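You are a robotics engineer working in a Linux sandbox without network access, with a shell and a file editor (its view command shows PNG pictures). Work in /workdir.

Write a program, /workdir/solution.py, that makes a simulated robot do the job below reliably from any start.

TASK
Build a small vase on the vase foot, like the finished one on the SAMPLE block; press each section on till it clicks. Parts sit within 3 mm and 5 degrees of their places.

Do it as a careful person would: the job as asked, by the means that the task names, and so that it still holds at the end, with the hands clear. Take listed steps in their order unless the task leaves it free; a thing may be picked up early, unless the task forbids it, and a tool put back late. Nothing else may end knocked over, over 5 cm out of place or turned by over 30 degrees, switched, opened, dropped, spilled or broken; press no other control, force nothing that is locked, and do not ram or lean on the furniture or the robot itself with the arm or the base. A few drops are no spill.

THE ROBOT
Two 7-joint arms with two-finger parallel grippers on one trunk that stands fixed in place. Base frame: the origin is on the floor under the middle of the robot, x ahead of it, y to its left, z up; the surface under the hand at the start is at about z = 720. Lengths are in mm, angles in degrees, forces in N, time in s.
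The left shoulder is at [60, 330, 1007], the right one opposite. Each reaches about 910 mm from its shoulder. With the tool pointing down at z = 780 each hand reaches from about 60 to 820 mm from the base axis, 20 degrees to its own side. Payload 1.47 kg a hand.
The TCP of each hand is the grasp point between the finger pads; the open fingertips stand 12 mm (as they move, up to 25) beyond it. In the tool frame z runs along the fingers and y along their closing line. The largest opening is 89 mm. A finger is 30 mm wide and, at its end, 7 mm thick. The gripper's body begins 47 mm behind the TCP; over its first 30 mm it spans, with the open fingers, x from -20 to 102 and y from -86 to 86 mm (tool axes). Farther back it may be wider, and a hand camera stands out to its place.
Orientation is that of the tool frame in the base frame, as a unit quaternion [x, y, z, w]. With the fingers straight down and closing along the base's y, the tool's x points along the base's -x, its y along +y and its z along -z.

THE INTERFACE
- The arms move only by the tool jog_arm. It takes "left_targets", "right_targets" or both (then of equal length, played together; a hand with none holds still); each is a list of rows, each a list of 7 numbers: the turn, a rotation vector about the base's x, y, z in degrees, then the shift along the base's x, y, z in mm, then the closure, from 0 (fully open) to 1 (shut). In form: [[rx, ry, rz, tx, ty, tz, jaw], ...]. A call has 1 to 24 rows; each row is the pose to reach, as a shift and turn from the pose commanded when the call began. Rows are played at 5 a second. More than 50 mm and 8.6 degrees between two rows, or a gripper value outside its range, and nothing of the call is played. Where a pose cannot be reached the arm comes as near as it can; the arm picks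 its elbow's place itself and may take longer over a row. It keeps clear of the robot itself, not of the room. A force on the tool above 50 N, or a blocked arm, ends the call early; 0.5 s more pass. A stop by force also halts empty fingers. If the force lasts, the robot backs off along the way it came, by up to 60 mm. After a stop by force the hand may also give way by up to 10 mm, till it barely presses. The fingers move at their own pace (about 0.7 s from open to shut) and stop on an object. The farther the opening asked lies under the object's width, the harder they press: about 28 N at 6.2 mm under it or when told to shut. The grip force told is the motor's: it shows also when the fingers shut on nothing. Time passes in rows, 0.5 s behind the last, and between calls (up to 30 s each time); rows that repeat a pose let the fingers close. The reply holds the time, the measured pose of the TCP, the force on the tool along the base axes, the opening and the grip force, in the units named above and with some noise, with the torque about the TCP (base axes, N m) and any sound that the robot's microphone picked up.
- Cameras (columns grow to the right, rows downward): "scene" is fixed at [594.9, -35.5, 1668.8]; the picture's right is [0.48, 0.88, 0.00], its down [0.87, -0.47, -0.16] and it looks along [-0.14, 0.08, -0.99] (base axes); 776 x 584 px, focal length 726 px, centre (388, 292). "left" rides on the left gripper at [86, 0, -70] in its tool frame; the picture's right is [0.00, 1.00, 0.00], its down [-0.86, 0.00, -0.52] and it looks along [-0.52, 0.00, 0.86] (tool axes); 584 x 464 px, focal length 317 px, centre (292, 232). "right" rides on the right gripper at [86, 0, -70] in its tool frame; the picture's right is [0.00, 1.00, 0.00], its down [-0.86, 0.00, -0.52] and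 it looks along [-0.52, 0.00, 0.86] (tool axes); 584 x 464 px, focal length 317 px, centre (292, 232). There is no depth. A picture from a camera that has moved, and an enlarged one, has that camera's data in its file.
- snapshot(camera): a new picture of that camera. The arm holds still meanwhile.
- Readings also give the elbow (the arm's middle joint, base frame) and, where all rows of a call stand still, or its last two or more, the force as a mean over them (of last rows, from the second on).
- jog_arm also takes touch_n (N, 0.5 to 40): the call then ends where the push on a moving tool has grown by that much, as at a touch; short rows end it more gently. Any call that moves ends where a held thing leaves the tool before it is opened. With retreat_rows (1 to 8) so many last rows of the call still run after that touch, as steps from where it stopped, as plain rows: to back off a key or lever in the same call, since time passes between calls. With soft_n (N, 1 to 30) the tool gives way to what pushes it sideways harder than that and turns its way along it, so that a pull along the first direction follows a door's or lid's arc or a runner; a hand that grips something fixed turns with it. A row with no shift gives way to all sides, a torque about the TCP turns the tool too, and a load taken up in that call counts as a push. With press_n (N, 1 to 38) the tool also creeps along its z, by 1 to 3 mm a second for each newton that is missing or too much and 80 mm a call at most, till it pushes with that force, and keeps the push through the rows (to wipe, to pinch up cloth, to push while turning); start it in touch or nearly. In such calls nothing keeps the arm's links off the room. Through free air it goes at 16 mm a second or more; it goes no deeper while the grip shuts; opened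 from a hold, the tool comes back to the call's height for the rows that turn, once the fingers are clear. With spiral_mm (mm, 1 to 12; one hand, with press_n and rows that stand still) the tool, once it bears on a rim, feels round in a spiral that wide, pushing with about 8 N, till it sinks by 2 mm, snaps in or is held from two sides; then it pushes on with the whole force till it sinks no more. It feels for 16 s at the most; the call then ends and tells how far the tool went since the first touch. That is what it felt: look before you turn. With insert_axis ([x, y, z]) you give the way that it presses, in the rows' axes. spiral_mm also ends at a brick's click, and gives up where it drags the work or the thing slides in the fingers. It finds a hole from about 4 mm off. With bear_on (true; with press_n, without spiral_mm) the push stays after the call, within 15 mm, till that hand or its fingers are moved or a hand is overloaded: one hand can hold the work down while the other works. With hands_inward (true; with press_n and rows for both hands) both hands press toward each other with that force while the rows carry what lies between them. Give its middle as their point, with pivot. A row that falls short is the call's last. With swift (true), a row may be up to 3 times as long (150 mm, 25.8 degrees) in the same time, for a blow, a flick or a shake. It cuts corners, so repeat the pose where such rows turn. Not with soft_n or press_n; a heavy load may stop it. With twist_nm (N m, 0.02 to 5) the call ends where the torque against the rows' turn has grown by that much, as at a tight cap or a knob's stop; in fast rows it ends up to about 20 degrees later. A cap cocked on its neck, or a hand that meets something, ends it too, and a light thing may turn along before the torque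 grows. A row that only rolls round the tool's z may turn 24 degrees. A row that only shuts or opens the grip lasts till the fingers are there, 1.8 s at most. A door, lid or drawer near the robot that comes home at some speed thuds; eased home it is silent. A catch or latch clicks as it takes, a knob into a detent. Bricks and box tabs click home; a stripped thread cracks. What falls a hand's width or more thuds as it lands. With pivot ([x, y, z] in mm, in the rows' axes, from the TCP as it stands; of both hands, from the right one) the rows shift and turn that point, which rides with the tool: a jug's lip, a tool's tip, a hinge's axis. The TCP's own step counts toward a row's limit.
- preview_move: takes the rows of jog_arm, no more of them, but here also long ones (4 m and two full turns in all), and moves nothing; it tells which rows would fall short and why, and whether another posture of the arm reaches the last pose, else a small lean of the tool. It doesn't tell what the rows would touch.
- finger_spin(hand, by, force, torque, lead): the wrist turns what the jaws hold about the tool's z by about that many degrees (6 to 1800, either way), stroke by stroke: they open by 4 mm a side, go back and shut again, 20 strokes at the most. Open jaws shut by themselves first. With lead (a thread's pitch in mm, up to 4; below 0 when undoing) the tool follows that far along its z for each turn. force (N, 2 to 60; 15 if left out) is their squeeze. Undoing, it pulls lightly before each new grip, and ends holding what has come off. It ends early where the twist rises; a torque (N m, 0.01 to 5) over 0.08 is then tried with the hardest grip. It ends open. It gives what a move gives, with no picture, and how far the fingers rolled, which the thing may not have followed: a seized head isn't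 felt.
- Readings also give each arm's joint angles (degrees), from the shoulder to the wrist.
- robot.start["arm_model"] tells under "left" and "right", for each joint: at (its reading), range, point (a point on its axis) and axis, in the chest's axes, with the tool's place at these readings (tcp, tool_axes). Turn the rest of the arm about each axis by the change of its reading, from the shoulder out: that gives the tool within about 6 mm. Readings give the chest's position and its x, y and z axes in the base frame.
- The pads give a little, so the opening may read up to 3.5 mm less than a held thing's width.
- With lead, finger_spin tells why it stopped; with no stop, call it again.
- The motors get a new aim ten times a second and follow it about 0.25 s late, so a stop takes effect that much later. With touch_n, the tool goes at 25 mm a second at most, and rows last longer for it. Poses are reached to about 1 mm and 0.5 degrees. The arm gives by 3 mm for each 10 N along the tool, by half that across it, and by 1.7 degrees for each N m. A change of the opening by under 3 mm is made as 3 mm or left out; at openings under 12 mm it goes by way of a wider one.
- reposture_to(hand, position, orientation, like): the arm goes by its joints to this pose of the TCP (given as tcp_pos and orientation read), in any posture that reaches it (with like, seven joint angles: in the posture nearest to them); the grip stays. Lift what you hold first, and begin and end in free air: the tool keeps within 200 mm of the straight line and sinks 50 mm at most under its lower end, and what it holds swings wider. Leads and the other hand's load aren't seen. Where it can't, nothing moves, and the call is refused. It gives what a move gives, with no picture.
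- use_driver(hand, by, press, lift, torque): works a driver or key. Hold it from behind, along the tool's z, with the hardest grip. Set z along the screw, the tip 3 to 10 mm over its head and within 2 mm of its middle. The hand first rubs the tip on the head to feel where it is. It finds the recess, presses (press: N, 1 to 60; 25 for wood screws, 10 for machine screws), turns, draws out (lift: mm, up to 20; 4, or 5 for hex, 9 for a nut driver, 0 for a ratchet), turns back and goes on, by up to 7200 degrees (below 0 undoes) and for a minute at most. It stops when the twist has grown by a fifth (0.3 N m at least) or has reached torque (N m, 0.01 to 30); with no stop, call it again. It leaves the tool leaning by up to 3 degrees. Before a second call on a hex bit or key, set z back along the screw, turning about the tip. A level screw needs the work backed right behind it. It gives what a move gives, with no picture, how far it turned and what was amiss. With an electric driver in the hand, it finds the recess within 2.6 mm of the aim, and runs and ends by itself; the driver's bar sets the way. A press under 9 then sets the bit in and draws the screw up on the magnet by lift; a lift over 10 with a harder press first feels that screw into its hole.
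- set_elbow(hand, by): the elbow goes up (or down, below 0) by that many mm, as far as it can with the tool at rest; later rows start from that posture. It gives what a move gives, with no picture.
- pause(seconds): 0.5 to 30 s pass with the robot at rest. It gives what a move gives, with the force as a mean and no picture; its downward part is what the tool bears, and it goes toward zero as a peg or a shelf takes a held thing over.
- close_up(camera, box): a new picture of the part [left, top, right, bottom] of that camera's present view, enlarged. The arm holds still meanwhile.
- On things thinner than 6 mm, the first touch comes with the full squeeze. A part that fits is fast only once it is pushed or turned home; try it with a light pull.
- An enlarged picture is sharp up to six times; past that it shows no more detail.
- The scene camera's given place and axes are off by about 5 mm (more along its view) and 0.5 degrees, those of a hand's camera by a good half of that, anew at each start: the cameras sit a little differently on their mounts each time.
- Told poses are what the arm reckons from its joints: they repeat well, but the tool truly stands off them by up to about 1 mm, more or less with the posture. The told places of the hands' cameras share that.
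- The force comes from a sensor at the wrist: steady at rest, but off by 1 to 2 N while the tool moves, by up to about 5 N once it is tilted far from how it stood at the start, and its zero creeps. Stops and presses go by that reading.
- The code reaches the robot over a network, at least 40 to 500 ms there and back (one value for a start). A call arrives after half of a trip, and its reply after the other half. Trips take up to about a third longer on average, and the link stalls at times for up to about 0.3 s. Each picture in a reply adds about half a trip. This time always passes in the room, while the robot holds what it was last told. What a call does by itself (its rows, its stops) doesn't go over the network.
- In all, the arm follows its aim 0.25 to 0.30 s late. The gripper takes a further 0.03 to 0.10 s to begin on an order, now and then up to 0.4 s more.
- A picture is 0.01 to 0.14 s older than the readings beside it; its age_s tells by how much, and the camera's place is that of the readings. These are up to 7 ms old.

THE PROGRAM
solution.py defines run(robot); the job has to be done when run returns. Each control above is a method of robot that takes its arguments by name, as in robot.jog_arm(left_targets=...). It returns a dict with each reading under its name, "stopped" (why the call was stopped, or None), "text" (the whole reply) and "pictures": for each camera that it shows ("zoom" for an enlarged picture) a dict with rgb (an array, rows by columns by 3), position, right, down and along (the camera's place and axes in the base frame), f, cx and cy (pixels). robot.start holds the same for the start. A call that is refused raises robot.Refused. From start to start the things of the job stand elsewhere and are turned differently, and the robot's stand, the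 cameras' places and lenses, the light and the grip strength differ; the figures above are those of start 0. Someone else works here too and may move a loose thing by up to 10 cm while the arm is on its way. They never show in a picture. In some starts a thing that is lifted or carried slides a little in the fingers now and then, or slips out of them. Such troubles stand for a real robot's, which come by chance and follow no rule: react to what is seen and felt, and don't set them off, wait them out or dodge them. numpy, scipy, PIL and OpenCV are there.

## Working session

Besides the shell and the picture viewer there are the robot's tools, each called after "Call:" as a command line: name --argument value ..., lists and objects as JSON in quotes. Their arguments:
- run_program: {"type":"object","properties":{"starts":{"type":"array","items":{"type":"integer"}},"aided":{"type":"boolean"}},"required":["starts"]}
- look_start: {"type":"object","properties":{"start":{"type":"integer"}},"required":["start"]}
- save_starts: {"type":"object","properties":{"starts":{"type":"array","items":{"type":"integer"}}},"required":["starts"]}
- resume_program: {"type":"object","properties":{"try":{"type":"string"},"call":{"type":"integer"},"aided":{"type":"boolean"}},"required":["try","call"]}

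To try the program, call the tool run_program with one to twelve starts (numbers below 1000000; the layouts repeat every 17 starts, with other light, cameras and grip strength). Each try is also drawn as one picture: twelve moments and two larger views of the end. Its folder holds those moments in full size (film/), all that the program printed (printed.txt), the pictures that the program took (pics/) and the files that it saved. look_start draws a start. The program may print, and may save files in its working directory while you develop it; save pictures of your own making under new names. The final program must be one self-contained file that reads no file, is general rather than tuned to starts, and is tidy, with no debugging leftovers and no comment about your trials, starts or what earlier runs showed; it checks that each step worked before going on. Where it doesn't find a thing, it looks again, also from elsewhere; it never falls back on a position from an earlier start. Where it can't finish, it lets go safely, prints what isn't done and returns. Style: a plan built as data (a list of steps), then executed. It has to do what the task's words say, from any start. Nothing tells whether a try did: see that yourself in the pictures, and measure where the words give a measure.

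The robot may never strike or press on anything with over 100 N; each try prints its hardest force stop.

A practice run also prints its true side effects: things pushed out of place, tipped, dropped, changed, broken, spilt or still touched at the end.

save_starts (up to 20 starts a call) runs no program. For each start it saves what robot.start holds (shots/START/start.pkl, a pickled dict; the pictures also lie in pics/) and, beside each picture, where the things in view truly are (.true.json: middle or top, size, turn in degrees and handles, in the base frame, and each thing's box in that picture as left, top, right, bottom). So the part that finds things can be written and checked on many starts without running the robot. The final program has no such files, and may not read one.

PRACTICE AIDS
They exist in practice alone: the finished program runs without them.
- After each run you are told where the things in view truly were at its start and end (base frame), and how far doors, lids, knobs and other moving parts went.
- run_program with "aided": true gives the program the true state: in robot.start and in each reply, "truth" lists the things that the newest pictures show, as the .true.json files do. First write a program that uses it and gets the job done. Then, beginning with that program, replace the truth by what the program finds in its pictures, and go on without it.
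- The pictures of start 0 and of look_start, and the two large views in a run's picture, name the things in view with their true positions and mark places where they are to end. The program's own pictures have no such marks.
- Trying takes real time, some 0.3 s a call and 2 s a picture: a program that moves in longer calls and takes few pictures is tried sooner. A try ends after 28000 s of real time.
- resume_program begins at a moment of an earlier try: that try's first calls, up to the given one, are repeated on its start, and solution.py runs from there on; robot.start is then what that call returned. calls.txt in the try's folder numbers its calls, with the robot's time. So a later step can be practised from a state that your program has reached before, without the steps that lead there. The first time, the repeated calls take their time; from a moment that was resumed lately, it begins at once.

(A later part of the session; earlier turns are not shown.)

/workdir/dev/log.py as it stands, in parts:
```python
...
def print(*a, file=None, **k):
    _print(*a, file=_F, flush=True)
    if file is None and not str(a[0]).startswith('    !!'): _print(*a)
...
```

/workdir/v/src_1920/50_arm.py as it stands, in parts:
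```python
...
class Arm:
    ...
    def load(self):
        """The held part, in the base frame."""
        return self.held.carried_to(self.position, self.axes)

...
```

Call:
run_program --starts '[145,146,147,148,149,150,151,152,153,154,155,156]'

```text
start 145: the program ran to its end; ended at 1325 s after 581 calls; force stops 0; side effects: none; picture: runs/042_start145/film.png
truly, at the start (base frame, mm): vase foot middle [560.0, -169.0, 737.0], turned 64.0 degrees; lower belly cup middle [635.0, -223.0, 736.0], turned -128.0 degrees; belly ring middle [667.0, 65.0, 736.0], turned 99.0 degrees; shoulder ring middle [433.0, -228.0, 736.0], turned -126.0 degrees; neck cone middle [811.0, 123.0, 740.0], turned -115.0 degrees; neck collar middle [562.0, -35.0, 733.0], turned -37.0 degrees; neck bead middle [716.0, -25.0, 733.0], turned -144.0 degrees; throat tube middle [719.0, -97.0, 730.0], turned -10.0 degrees; fluted mouth middle [765.0, 201.0, 734.0], turned 27.0 degrees; small sample vase middle [785.0, -120.0, 857.0], turned -135.0 degrees
truly, at the end (base frame, mm): vase foot middle [562.0, -169.0, 737.0], turned 65.0 degrees; lower belly cup middle [562.0, -169.0, 761.0], turned -119.0 degrees; belly ring middle [562.0, -169.0, 785.0], turned 92.0 degrees; shoulder ring middle [562.0, -169.0, 809.0], turned -122.0 degrees; neck cone middle [562.0, -169.0, 837.0], turned -129.0 degrees; neck collar middle [562.0, -169.0, 862.0], turned -52.0 degrees; neck bead middle [562.0, -169.0, 880.0], turned -151.0 degrees; throat tube middle [562.0, -169.0, 900.0], turned 99.0 degrees; fluted mouth middle [562.0, -169.0, 922.0], turned -7.0 degrees
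put on the belly ring: the belly ring is not where it seemed to be
put on the neck bead: the right hand stopped short: stopped in row 6 (right hand): the held thing left the tool; the commanded pose is now the measured one
put on the neck bead: the left hand stopped short: stopped in row 19 (left hand): the held thing left the tool; the commanded pose is now the measured one
put on the neck bead: the neck bead will not lie so that a hand can set it on the vase
The vase is built; every section clicked.

start 146: the program ran to its end; ended at 1189 s after 538 calls; force stops 0; side effects: none; picture: runs/042_start146/film.png
truly, at the start (base frame, mm): vase foot middle [528.0, -54.0, 737.0], turned -5.0 degrees; lower belly cup middle [344.0, -84.0, 736.0], turned -12.0 degrees; belly ring middle [782.0, 123.0, 736.0], turned -133.0 degrees; shoulder ring middle [651.0, 13.0, 736.0], turned -109.0 degrees; neck cone middle [697.0, 157.0, 740.0], turned -43.0 degrees; neck collar middle [463.0, -240.0, 733.0], turned -81.0 degrees; neck bead middle [495.0, 35.0, 733.0], turned -89.0 degrees; throat tube middle [459.0, -106.0, 730.0], turned 91.0 degrees; fluted mouth middle [580.0, 163.0, 734.0], turned -9.0 degrees; small sample vase middle [714.0, -49.0, 857.0], turned -135.0 degrees; hammer middle [693.0, -240.0, 736.0], turned -127.0 degrees; sample block middle [714.0, -49.0, 734.0], turned -135.0 degrees
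truly, at the end (base frame, mm): vase foot middle [530.0, -54.0, 737.0], turned -3.0 degrees; lower belly cup middle [530.0, -54.0, 761.0], turned 7.0 degrees; belly ring middle [530.0, -54.0, 785.0], turned -100.0 degrees; shoulder ring middle [530.0, -54.0, 809.0], turned -27.0 degrees; neck cone middle [530.0, -54.0, 837.0], turned -67.0 degrees; neck collar middle [530.0, -54.0, 862.0], turned -65.0 degrees; neck bead middle [530.0, -54.0, 880.0], turned -131.0 degrees; throat tube middle [530.0, -54.0, 900.0], turned 63.0 degrees; fluted mouth middle [530.0, -54.0, 922.0], turned -29.0 degrees
put on the shoulder ring: the left hand stopped short: stopped in row 4 (left hand): the held thing left the tool; the commanded pose is now the measured one
put on the shoulder ring: the left hand stopped short: stopped in row 10 (left hand): the held thing left the tool; the commanded pose is now the measured one
The vase is built; every section clicked.

start 147: the program ran to its end; ended at 749 s after 432 calls; force stops 0; side effects: none; picture: runs/042_start147/film.png
truly, at the start (base frame, mm): vase foot middle [463.0, -189.0, 737.0], turned -151.0 degrees; lower belly cup middle [407.0, -91.0, 736.0], turned -12.0 degrees; belly ring middle [634.0, -68.0, 736.0], turned 39.0 degrees; shoulder ring middle [599.0, -165.0, 736.0], turned -171.0 degrees; neck cone middle [712.0, 34.0, 740.0], turned -32.0 degrees; neck collar middle [487.0, -71.0, 733.0], turned -78.0 degrees; neck bead middle [527.0, -31.0, 733.0], turned 95.0 degrees; throat tube middle [503.0, -299.0, 730.0], turned -98.0 degrees; fluted mouth middle [630.0, 108.0, 734.0], turned 123.0 degrees; small sample vase middle [714.0, -120.0, 857.0], turned -135.0 degrees; hammer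 middle [693.0, -311.0, 736.0], turned -127.0 degrees; sample block middle [714.0, -120.0, 734.0], turned -135.0 degrees; marker pen middle [792.0, -396.0, 729.0], turned -120.0 degrees
truly, at the end (base frame, mm): vase foot middle [465.0, -189.0, 737.0], turned -150.0 degrees; lower belly cup middle [465.0, -189.0, 761.0], turned -9.0 degrees; belly ring middle [465.0, -189.0, 785.0], turned 114.0 degrees; shoulder ring middle [465.0, -189.0, 809.0], turned -163.0 degrees; neck cone middle [465.0, -189.0, 837.0], turned -61.0 degrees; neck collar middle [465.0, -189.0, 862.0], turned -88.0 degrees; neck bead middle [465.0, -189.0, 880.0], turned 82.0 degrees; throat tube middle [465.0, -189.0, 900.0], turned 45.0 degrees; fluted mouth middle [465.0, -189.0, 922.0], turned 104.0 degrees
put on the belly ring: the left hand stopped short: stopped in row 10 (left hand): the held thing left the tool; the commanded pose is now the measured one
put on the shoulder ring: the shoulder ring is not where it seemed to be
put on the throat tube: the right hand stopped short: stopped in row 5 (right hand): the held thing left the tool; the commanded pose is now the measured one
put on the throat tube: the right hand stopped short: stopped in row 12 (right hand): the held thing left the tool; the commanded pose is now the measured one
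The vase is built; every section clicked.

start 148: the program ran to its end; ended at 593 s after 360 calls; force stops 0; side effects: none; picture: runs/042_start148/film.png
truly, at the start (base frame, mm): vase foot middle [377.0, 345.0, 737.0], turned -4.0 degrees; lower belly cup middle [282.0, 124.0, 736.0], turned 158.0 degrees; belly ring middle [391.0, 449.0, 736.0], turned -22.0 degrees; shoulder ring middle [414.0, 134.0, 736.0], turned -160.0 degrees; neck cone middle [291.0, 345.0, 740.0], turned -26.0 degrees; neck collar middle [362.0, 220.0, 733.0], turned -48.0 degrees; neck bead middle [362.0, 599.0, 733.0], turned -8.0 degrees; throat tube middle [427.0, 238.0, 730.0], turned -82.0 degrees; fluted mouth middle [295.0, 465.0, 734.0], turned -21.0 degrees; small sample vase middle [540.0, 370.0, 857.0], turned -90.0 degrees; hammer middle [660.0, 220.0, 736.0], turned -82.0 degrees; sample block middle [540.0, 370.0, 734.0], turned -90.0 degrees; spanner middle [620.0, 500.0, 725.0], turned -85.0 degrees
truly, at the end (base frame, mm): vase foot middle [379.0, 345.0, 737.0], turned -4.0 degrees; belly ring middle [379.0, 345.0, 785.0], turned -40.0 degrees; shoulder ring middle [379.0, 345.0, 809.0], turned -129.0 degrees; neck cone middle [379.0, 345.0, 837.0], turned 94.0 degrees; neck collar middle [379.0, 345.0, 862.0], turned -103.0 degrees; neck bead middle [379.0, 345.0, 880.0], turned -45.0 degrees; throat tube middle [379.0, 345.0, 900.0], turned -71.0 degrees; fluted mouth middle [379.0, 345.0, 922.0], turned -18.0 degrees
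The vase is built; every section clicked.

start 149: the program ran to its end; ended at 608 s after 375 calls; force stops 0; side effects: none; picture: runs/042_start149/film.png
truly, at the start (base frame, mm): vase foot middle [591.0, -148.0, 737.0], turned 120.0 degrees; lower belly cup middle [511.0, -209.0, 736.0], turned -37.0 degrees; belly ring middle [722.0, 108.0, 736.0], turned -9.0 degrees; shoulder ring middle [327.0, -197.0, 736.0], turned -108.0 degrees; neck cone middle [520.0, 61.0, 740.0], turned 169.0 degrees; neck collar middle [452.0, -12.0, 733.0], turned 2.0 degrees; neck bead middle [523.0, -60.0, 733.0], turned -55.0 degrees; throat tube middle [411.0, -91.0, 730.0], turned 134.0 degrees; fluted mouth middle [596.0, 159.0, 734.0], turned -151.0 degrees; small sample vase middle [679.0, -85.0, 857.0], turned -135.0 degrees; hammer middle [658.0, -276.0, 736.0], turned -127.0 degrees; sample block middle [679.0, -85.0, 734.0], turned -135.0 degrees
truly, at the end (base frame, mm): vase foot middle [592.0, -148.0, 737.0], turned 122.0 degrees; lower belly cup middle [592.0, -148.0, 761.0], turned -61.0 degrees; belly ring middle [592.0, -148.0, 785.0], turned -14.0 degrees; shoulder ring middle [592.0, -148.0, 809.0], turned -12.0 degrees; neck cone middle [592.0, -148.0, 837.0], turned 117.0 degrees; neck collar middle [592.0, -148.0, 862.0], turned -51.0 degrees; neck bead middle [592.0, -148.0, 880.0], turned -127.0 degrees; throat tube middle [592.0, -148.0, 900.0], turned -146.0 degrees; fluted mouth middle [592.0, -148.0, 922.0], turned -175.0 degrees
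The vase is built; every section clicked.

start 150: the program ran to its end; ended at 533 s after 336 calls; force stops 0; side effects: none; picture: runs/042_start150/film.png
truly, at the start (base frame, mm): vase foot middle [608.0, 76.0, 737.0], turned 40.0 degrees; lower belly cup middle [483.0, 63.0, 736.0], turned -162.0 degrees; belly ring middle [736.0, 88.0, 736.0], turned -179.0 degrees; shoulder ring middle [550.0, -80.0, 736.0], turned 127.0 degrees; neck cone middle [563.0, 16.0, 740.0], turned 50.0 degrees; neck collar middle [420.0, -33.0, 733.0], turned 114.0 degrees; neck bead middle [617.0, 246.0, 733.0], turned 82.0 degrees; throat tube middle [414.0, -156.0, 730.0], turned -148.0 degrees; fluted mouth middle [671.0, 173.0, 734.0], turned 82.0 degrees; small sample vase middle [714.0, -49.0, 857.0], turned -135.0 degrees; sample block middle [714.0, -49.0, 734.0], turned -135.0 degrees; hammer middle [693.0, -240.0, 736.0], turned -127.0 degrees
truly, at the end (base frame, mm): vase foot middle [611.0, 74.0, 737.0], turned 39.0 degrees; lower belly cup middle [611.0, 74.0, 761.0], turned -140.0 degrees; belly ring middle [611.0, 74.0, 785.0], turned 141.0 degrees; shoulder ring middle [611.0, 74.0, 809.0], turned 142.0 degrees; neck cone middle [611.0, 74.0, 837.0], turned 147.0 degrees; neck collar middle [611.0, 74.0, 862.0], turned 136.0 degrees; neck bead middle [611.0, 74.0, 880.0], turned 72.0 degrees; throat tube middle [611.0, 74.0, 900.0], turned -130.0 degrees; fluted mouth middle [611.0, 74.0, 922.0], turned 45.0 degrees
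The vase is built; every section clicked.

start 151: the program ran to its end; ended at 756 s after 459 calls; force stops 0; side effects: none; picture: runs/042_start151/film.png
truly, at the start (base frame, mm): vase foot middle [585.0, -121.0, 737.0], turned -72.0 degrees; lower belly cup middle [384.0, -123.0, 736.0], turned 110.0 degrees; belly ring middle [820.0, 42.0, 736.0], turned -89.0 degrees; shoulder ring middle [544.0, -275.0, 736.0], turned -20.0 degrees; neck cone middle [650.0, 18.0, 740.0], turned -127.0 degrees; neck collar middle [481.0, -154.0, 733.0], turned -139.0 degrees; neck bead middle [687.0, 167.0, 733.0], turned -72.0 degrees; throat tube middle [564.0, -45.0, 730.0], turned 94.0 degrees; fluted mouth middle [540.0, 59.0, 734.0], turned -54.0 degrees; small sample vase middle [750.0, -85.0, 857.0], turned -135.0 degrees; hammer middle [728.0, -276.0, 736.0], turned -127.0 degrees; sample block middle [750.0, -85.0, 734.0], turned -135.0 degrees
truly, at the end (base frame, mm): vase foot middle [586.0, -122.0, 737.0], turned -71.0 degrees; lower belly cup middle [586.0, -122.0, 761.0], turned 158.0 degrees; belly ring middle [586.0, -122.0, 785.0], turned -136.0 degrees; shoulder ring middle [586.0, -122.0, 809.0], turned -4.0 degrees; neck cone middle [586.0, -122.0, 837.0], turned -140.0 degrees; neck collar middle [586.0, -122.0, 862.0], turned -144.0 degrees; neck bead middle [586.0, -122.0, 880.0], turned -67.0 degrees; throat tube middle [586.0, -122.0, 900.0], turned -130.0 degrees; fluted mouth middle [586.0, -122.0, 922.0], turned -71.0 degrees
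put on the belly ring: the left camera has too few views of the neck cone that agree
put on the neck collar: the right hand stopped short: stopped in row 5 (right hand): the held thing left the tool; the commanded pose is now the measured one
put on the throat tube: the right hand stopped short: stopped in row 6 (right hand): the held thing left the tool; the commanded pose is now the measured one
The vase is built; every section clicked.

start 152: the program ran to its end; ended at 601 s after 331 calls; force stops 0; side effects: none; picture: runs/042_start152/film.png
truly, at the start (base frame, mm): vase foot middle [688.0, -162.0, 737.0], turned 80.0 degrees; lower belly cup middle [598.0, -8.0, 736.0], turned 16.0 degrees; belly ring middle [629.0, 140.0, 736.0], turned -88.0 degrees; shoulder ring middle [564.0, -98.0, 736.0], turned 65.0 degrees; neck cone middle [515.0, -20.0, 740.0], turned -85.0 degrees; neck collar middle [451.0, -134.0, 733.0], turned -166.0 degrees; neck bead middle [476.0, 91.0, 733.0], turned 156.0 degrees; throat tube middle [541.0, 65.0, 730.0], turned -107.0 degrees; fluted mouth middle [398.0, -30.0, 734.0], turned 36.0 degrees; small sample vase middle [690.0, 20.0, 857.0], turned -90.0 degrees; sample block middle [690.0, 20.0, 734.0], turned -90.0 degrees; spanner middle [770.0, 150.0, 725.0], turned -85.0 degrees; hammer middle [810.0, -130.0, 736.0], turned -82.0 degrees
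truly, at the end (base frame, mm): vase foot middle [693.0, -161.0, 737.0], turned 81.0 degrees; lower belly cup middle [693.0, -161.0, 761.0], turned 61.0 degrees; belly ring middle [693.0, -161.0, 785.0], turned -171.0 degrees; shoulder ring middle [693.0, -161.0, 809.0], turned 57.0 degrees; neck cone middle [693.0, -161.0, 837.0], turned -105.0 degrees; neck collar middle [693.0, -161.0, 862.0], turned -179.0 degrees; neck bead middle [693.0, -161.0, 880.0], turned 125.0 degrees; throat tube middle [693.0, -161.0, 900.0], turned -105.0 degrees; fluted mouth middle [693.0, -161.0, 922.0], turned -96.0 degrees
The vase is built; every section clicked.

start 153: the program ran to its end; ended at 743 s after 419 calls; force stops 0; side effects: none; picture: runs/042_start153/film.png
truly, at the start (base frame, mm): vase foot middle [553.0, -65.0, 737.0], turned -129.0 degrees; lower belly cup middle [339.0, -127.0, 736.0], turned 4.0 degrees; belly ring middle [644.0, 28.0, 736.0], turned -171.0 degrees; shoulder ring middle [443.0, -190.0, 736.0], turned -16.0 degrees; neck cone middle [759.0, 55.0, 740.0], turned 25.0 degrees; neck collar middle [546.0, -196.0, 733.0], turned -120.0 degrees; neck bead middle [567.0, 176.0, 733.0], turned -70.0 degrees; throat tube middle [532.0, 6.0, 730.0], turned 103.0 degrees; fluted mouth middle [531.0, 85.0, 734.0], turned 49.0 degrees; small sample vase middle [679.0, -85.0, 857.0], turned -135.0 degrees; sample block middle [679.0, -85.0, 734.0], turned -135.0 degrees; hammer middle [658.0, -276.0, 736.0], turned -127.0 degrees
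truly, at the end (base frame, mm): vase foot middle [555.0, -64.0, 737.0], turned -126.0 degrees; lower belly cup middle [555.0, -64.0, 762.0], turned 11.0 degrees; belly ring middle [555.0, -64.0, 785.0], turned 166.0 degrees; shoulder ring middle [555.0, -64.0, 809.0], turned -12.0 degrees; neck cone middle [555.0, -64.0, 837.0], turned -22.0 degrees; neck collar middle [555.0, -64.0, 863.0], turned -112.0 degrees; neck bead middle [555.0, -64.0, 880.0], turned -90.0 degrees; throat tube middle [555.0, -64.0, 901.0], turned -158.0 degrees; fluted mouth middle [555.0, -64.0, 922.0], turned 38.0 degrees
The vase is built; every section clicked.

start 154: the program ran to its end; ended at 627 s after 370 calls; force stops 0; side effects: none; picture: runs/042_start154/film.png
truly, at the start (base frame, mm): vase foot middle [412.0, 36.0, 737.0], turned -112.0 degrees; lower belly cup middle [290.0, 116.0, 736.0], turned -180.0 degrees; belly ring middle [366.0, 360.0, 736.0], turned 153.0 degrees; shoulder ring middle [297.0, 193.0, 736.0], turned -99.0 degrees; neck cone middle [252.0, 425.0, 740.0], turned -164.0 degrees; neck collar middle [449.0, 238.0, 733.0], turned -135.0 degrees; neck bead middle [367.0, 490.0, 733.0], turned -58.0 degrees; throat tube middle [243.0, 44.0, 730.0], turned -143.0 degrees; fluted mouth middle [439.0, 563.0, 734.0], turned -18.0 degrees; small sample vase middle [490.0, 320.0, 857.0], turned -90.0 degrees; hammer middle [610.0, 170.0, 736.0], turned -82.0 degrees; sample block middle [490.0, 320.0, 734.0], turned -90.0 degrees; spanner middle [570.0, 450.0, 725.0], turned -85.0 degrees; marker pen middle [740.0, 180.0, 729.0], turned -75.0 degrees; ring punch middle [714.0, 410.0, 790.0], turned -90.0 degrees; dot punch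 middle [714.0, 530.0, 789.0], turned -90.0 degrees
truly, at the end (base frame, mm): vase foot middle [412.0, 36.0, 737.0], turned -112.0 degrees; lower belly cup middle [412.0, 36.0, 761.0], turned 163.0 degrees; belly ring middle [412.0, 36.0, 785.0], turned -167.0 degrees; shoulder ring middle [412.0, 36.0, 809.0], turned -119.0 degrees; neck cone middle [412.0, 36.0, 837.0], turned 92.0 degrees; neck collar middle [412.0, 36.0, 862.0], turned 154.0 degrees; neck bead middle [412.0, 36.0, 880.0], turned -125.0 degrees; throat tube middle [412.0, 36.0, 901.0], turned -43.0 degrees; fluted mouth middle [412.0, 36.0, 922.0], turned -86.0 degrees
The vase is built; every section clicked.

start 155: the program ran to its end; ended at 643 s after 385 calls; force stops 0; side effects: none; picture: runs/042_start155/film.png
truly, at the start (base frame, mm): vase foot middle [485.0, -61.0, 737.0], turned 30.0 degrees; lower belly cup middle [583.0, -160.0, 736.0], turned 98.0 degrees; belly ring middle [613.0, 96.0, 736.0], turned -83.0 degrees; shoulder ring middle [440.0, -169.0, 736.0], turned 152.0 degrees; neck cone middle [667.0, -53.0, 740.0], turned -171.0 degrees; neck collar middle [570.0, -280.0, 733.0], turned -34.0 degrees; neck bead middle [732.0, 97.0, 733.0], turned -103.0 degrees; throat tube middle [577.0, -24.0, 730.0], turned 88.0 degrees; fluted mouth middle [699.0, 44.0, 734.0], turned -132.0 degrees; small sample vase middle [750.0, -85.0, 857.0], turned -135.0 degrees; sample block middle [750.0, -85.0, 734.0], turned -135.0 degrees; hammer middle [728.0, -276.0, 736.0], turned -127.0 degrees
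truly, at the end (base frame, mm): vase foot middle [485.0, -62.0, 737.0], turned 30.0 degrees; lower belly cup middle [485.0, -62.0, 761.0], turned 111.0 degrees; belly ring middle [485.0, -62.0, 785.0], turned -43.0 degrees; shoulder ring middle [485.0, -62.0, 809.0], turned 163.0 degrees; neck cone middle [485.0, -62.0, 837.0], turned -163.0 degrees; neck collar middle [485.0, -62.0, 862.0], turned -8.0 degrees; neck bead middle [485.0, -62.0, 880.0], turned -155.0 degrees; throat tube middle [485.0, -62.0, 900.0], turned 32.0 degrees; fluted mouth middle [485.0, -62.0, 922.0], turned -112.0 degrees
put on the belly ring: the belly ring is not where it seemed to be
put on the fluted mouth: the left hand stopped short: stopped in row 5 (left hand): the held thing left the tool; the commanded pose is now the measured one
The vase is built; every section clicked.

start 156: the program ran to its end; ended at 625 s after 347 calls; force stops 0; side effects: none; picture: runs/042_start156/film.png
truly, at the start (base frame, mm): vase foot middle [335.0, 202.0, 737.0], turned 174.0 degrees; lower belly cup middle [343.0, 101.0, 736.0], turned -47.0 degrees; belly ring middle [324.0, 584.0, 736.0], turned 140.0 degrees; shoulder ring middle [434.0, 189.0, 736.0], turned 170.0 degrees; neck cone middle [314.0, 297.0, 740.0], turned -105.0 degrees; neck collar middle [393.0, 416.0, 733.0], turned -98.0 degrees; neck bead middle [344.0, 505.0, 733.0], turned -21.0 degrees; throat tube middle [420.0, 272.0, 730.0], turned 46.0 degrees; fluted mouth middle [301.0, 387.0, 734.0], turned -40.0 degrees; small sample vase middle [490.0, 370.0, 857.0], turned -90.0 degrees; sample block middle [490.0, 370.0, 734.0], turned -90.0 degrees; hammer middle [610.0, 220.0, 736.0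], turned -82.0 degrees; spanner middle [570.0, 500.0, 725.0], turned -85.0 degrees; marker pen middle [740.0, 230.0, 729.0], turned -75.0 degrees
truly, at the end (base frame, mm): vase foot middle [241.0, 234.0, 737.0], turned 175.0 degrees; lower belly cup middle [241.0, 234.0, 762.0], turned 176.0 degrees; belly ring middle [241.0, 234.0, 785.0], turned -160.0 degrees; shoulder ring middle [241.0, 234.0, 809.0], turned -62.0 degrees; neck cone middle [241.0, 234.0, 837.0], turned 83.0 degrees; neck collar middle [241.0, 234.0, 863.0], turned 173.0 degrees; neck bead middle [241.0, 234.0, 880.0], turned -139.0 degrees; throat tube middle [241.0, 234.0, 901.0], turned 96.0 degrees; fluted mouth middle [241.0, 234.0, 922.0], turned -80.0 degrees
The vase is built; every section clicked.
```

View /workdir/runs/042_start156/film.png

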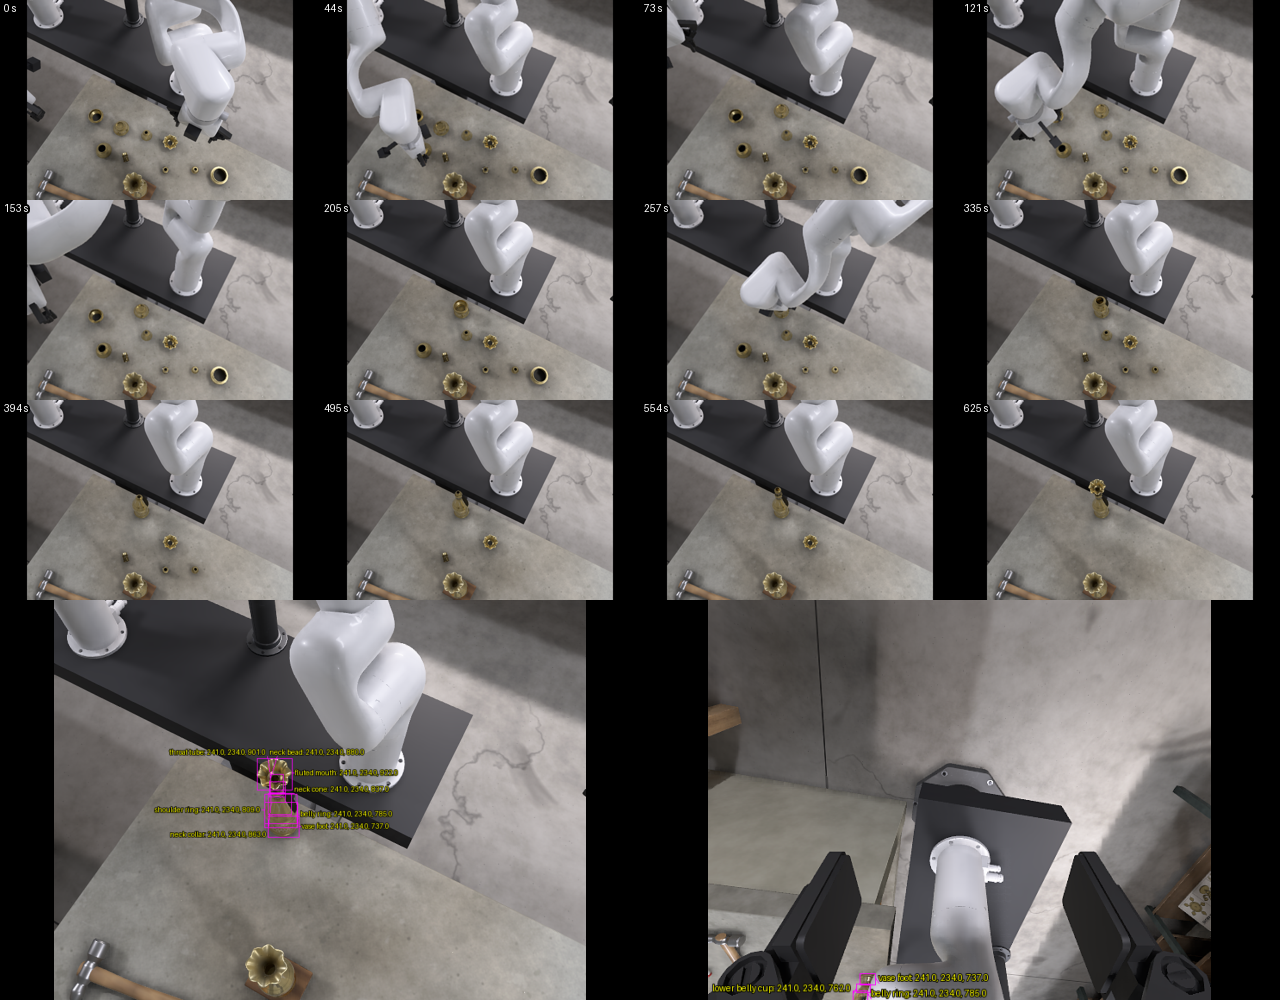

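View /workdir/runs/042_start148/film.png

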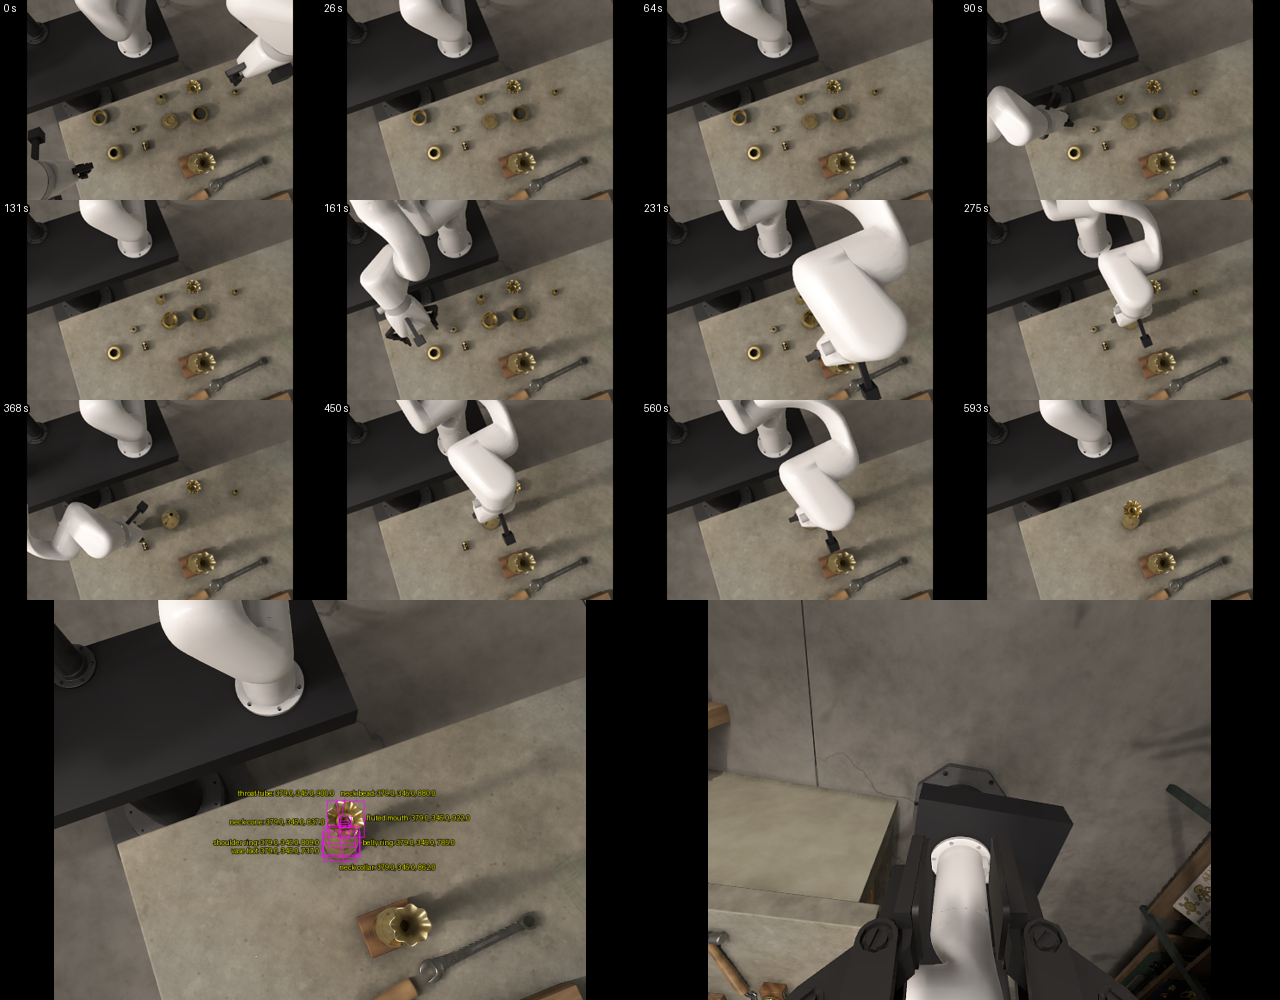

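```bash
cd /workdir && ls runs/042_start156 runs/042_start156/pics | head -40 && head -30 runs/042_start156/calls.txt | cut -c1-200; cat dev/rep.sh
```

```text
runs/042_start156:
calls.txt
film
film.png
pics
printed.txt
solution.py

runs/042_start156/pics:
000_left.json
000_left.png
000_right.json
000_right.png
000_scene.json
000_scene.png
007_scene.json
007_scene.png
008_zoom.json
008_zoom.png
009_zoom.json
009_zoom.png
010_zoom.json
010_zoom.png
011_zoom.json
011_zoom.png
012_zoom.json
012_zoom.png
013_zoom.json
013_zoom.png
014_zoom.json
014_zoom.png
015_zoom.json
015_zoom.png
016_zoom.json
016_zoom.png
022_zoom.json
022_zoom.png
024_zoom.json
024_zoom.png
027_zoom.json
1 5.9 s jog_arm
2 9.5 s reposture_to
3 13.9 s jog_arm
4 17.6 s reposture_to
5 17.7 s snapshot
6 18.8 s close_up
7 19.1 s close_up
8 19.3 s close_up
9 19.5 s close_up
10 19.8 s close_up
11 20.0 s close_up
12 20.3 s close_up
13 20.5 s close_up
14 20.8 s close_up
15 31.5 s jog_arm
16 34.9 s reposture_to
17 37.4 s jog_arm
18 37.5 s close_up
19 41.6 s jog_arm
20 41.8 s close_up
21 43.9 s jog_arm
22 44.0 s close_up
23 47.3 s jog_arm
24 47.4 s close_up
25 51.5 s jog_arm
26 52.8 s set_elbow
27 53.0 s close_up
28 56.2 s jog_arm
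29 56.4 s close_up
30 58.5 s jog_arm
#!/bin/sh
# short report of a batch
for d in runs/$1_start*; do echo "#### $d $(tail -3 $d/log.txt | grep -oE '^\[[0-9]+s' | tail -1)"; grep -E "!!|^(put|press|take)[^[]*:|Not done|vase is built|Traceback|Error|lookout|INJECT|CHECK|choose.*(girth|ends|stem|'spigot)" $d/log.txt | grep -vE "jog_arm snap None|INJECTED|jog_arm None stopped.*held thing" | sed -E 's/ +/ /g; s/; the commanded pose.*//' | cut -c1-${2:-170}
echo "snaps $(grep -c 'jog_arm snap' $d/log.txt)  entered: $(grep entered $d/log.txt | awk '{printf "%s ", $4}')"; done
```

```bash
cd /workdir && sed -n 14,60p runs/042_start156/calls.txt | tr '\n' ';' ; echo; python3 - <<'E'
import json,glob
from PIL import Image, ImageDraw
fs=sorted(glob.glob('runs/042_start156/pics/*_zoom.json'))[9:26]
ims=[]
for f in fs:
    j=json.load(open(f)); print(f[-14:], [round(v) for v in j['position']])
    im=Image.open(f.replace('.json','.png')).convert('RGB').resize((250,200)); ImageDraw.Draw(im).text((3,3),f[-14:-10],fill='red'); ims.append(im)
M=Image.new('RGB',(1500,600))
for k,im in enumerate(ims): M.paste(im,(k%6*250,k//6*200))
M.save('m156.jpg')
E
```

```text
14 20.8 s close_up;15 31.5 s jog_arm;16 34.9 s reposture_to;17 37.4 s jog_arm;18 37.5 s close_up;19 41.6 s jog_arm;20 41.8 s close_up;21 43.9 s jog_arm;22 44.0 s close_up;23 47.3 s jog_arm;24 47.4 s close_up;25 51.5 s jog_arm;26 52.8 s set_elbow;27 53.0 s close_up;28 56.2 s jog_arm;29 56.4 s close_up;30 58.5 s jog_arm;31 58.7 s close_up;32 64.9 s jog_arm;33 66.7 s jog_arm;34 69.4 s set_elbow;35 69.6 s close_up;36 73.0 s jog_arm;37 77.3 s reposture_to;38 77.4 s snapshot;39 78.5 s close_up;40 79.0 s close_up;41 79.2 s close_up;42 79.5 s close_up;43 79.7 s close_up;44 80.0 s close_up;45 80.2 s close_up;46 80.4 s close_up;47 80.7 s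 close_up;48 80.9 s close_up;49 93.7 s jog_arm;50 96.7 s reposture_to;51 98.8 s jog_arm;52 99.0 s close_up;53 103.1 s jog_arm;54 103.4 s close_up;55 105.5 s jog_arm;56 105.7 s close_up;57 108.9 s jog_arm;58 109.1 s close_up;59 113.6 s jog_arm;60 115.7 s set_elbow;
/022_zoom.json [483, 262, 933]
/024_zoom.json [462, 168, 939]
/027_zoom.json [505, 137, 862]
/029_zoom.json [434, 188, 942]
/033_zoom.json [435, 165, 910]
/035_zoom.json [364, 236, 862]
/038_zoom.json [407, 205, 939]
/043_zoom.json [368, 165, 928]
/048_zoom.json [518, 467, 1669]
/049_zoom.json [518, 467, 1669]
/050_zoom.json [518, 467, 1669]
/051_zoom.json [518, 467, 1669]
/052_zoom.json [518, 467, 1669]
/053_zoom.json [518, 467, 1669]
/054_zoom.json [518, 467, 1669]
/055_zoom.json [518, 467, 1669]
/056_zoom.json [518, 467, 1669]
```

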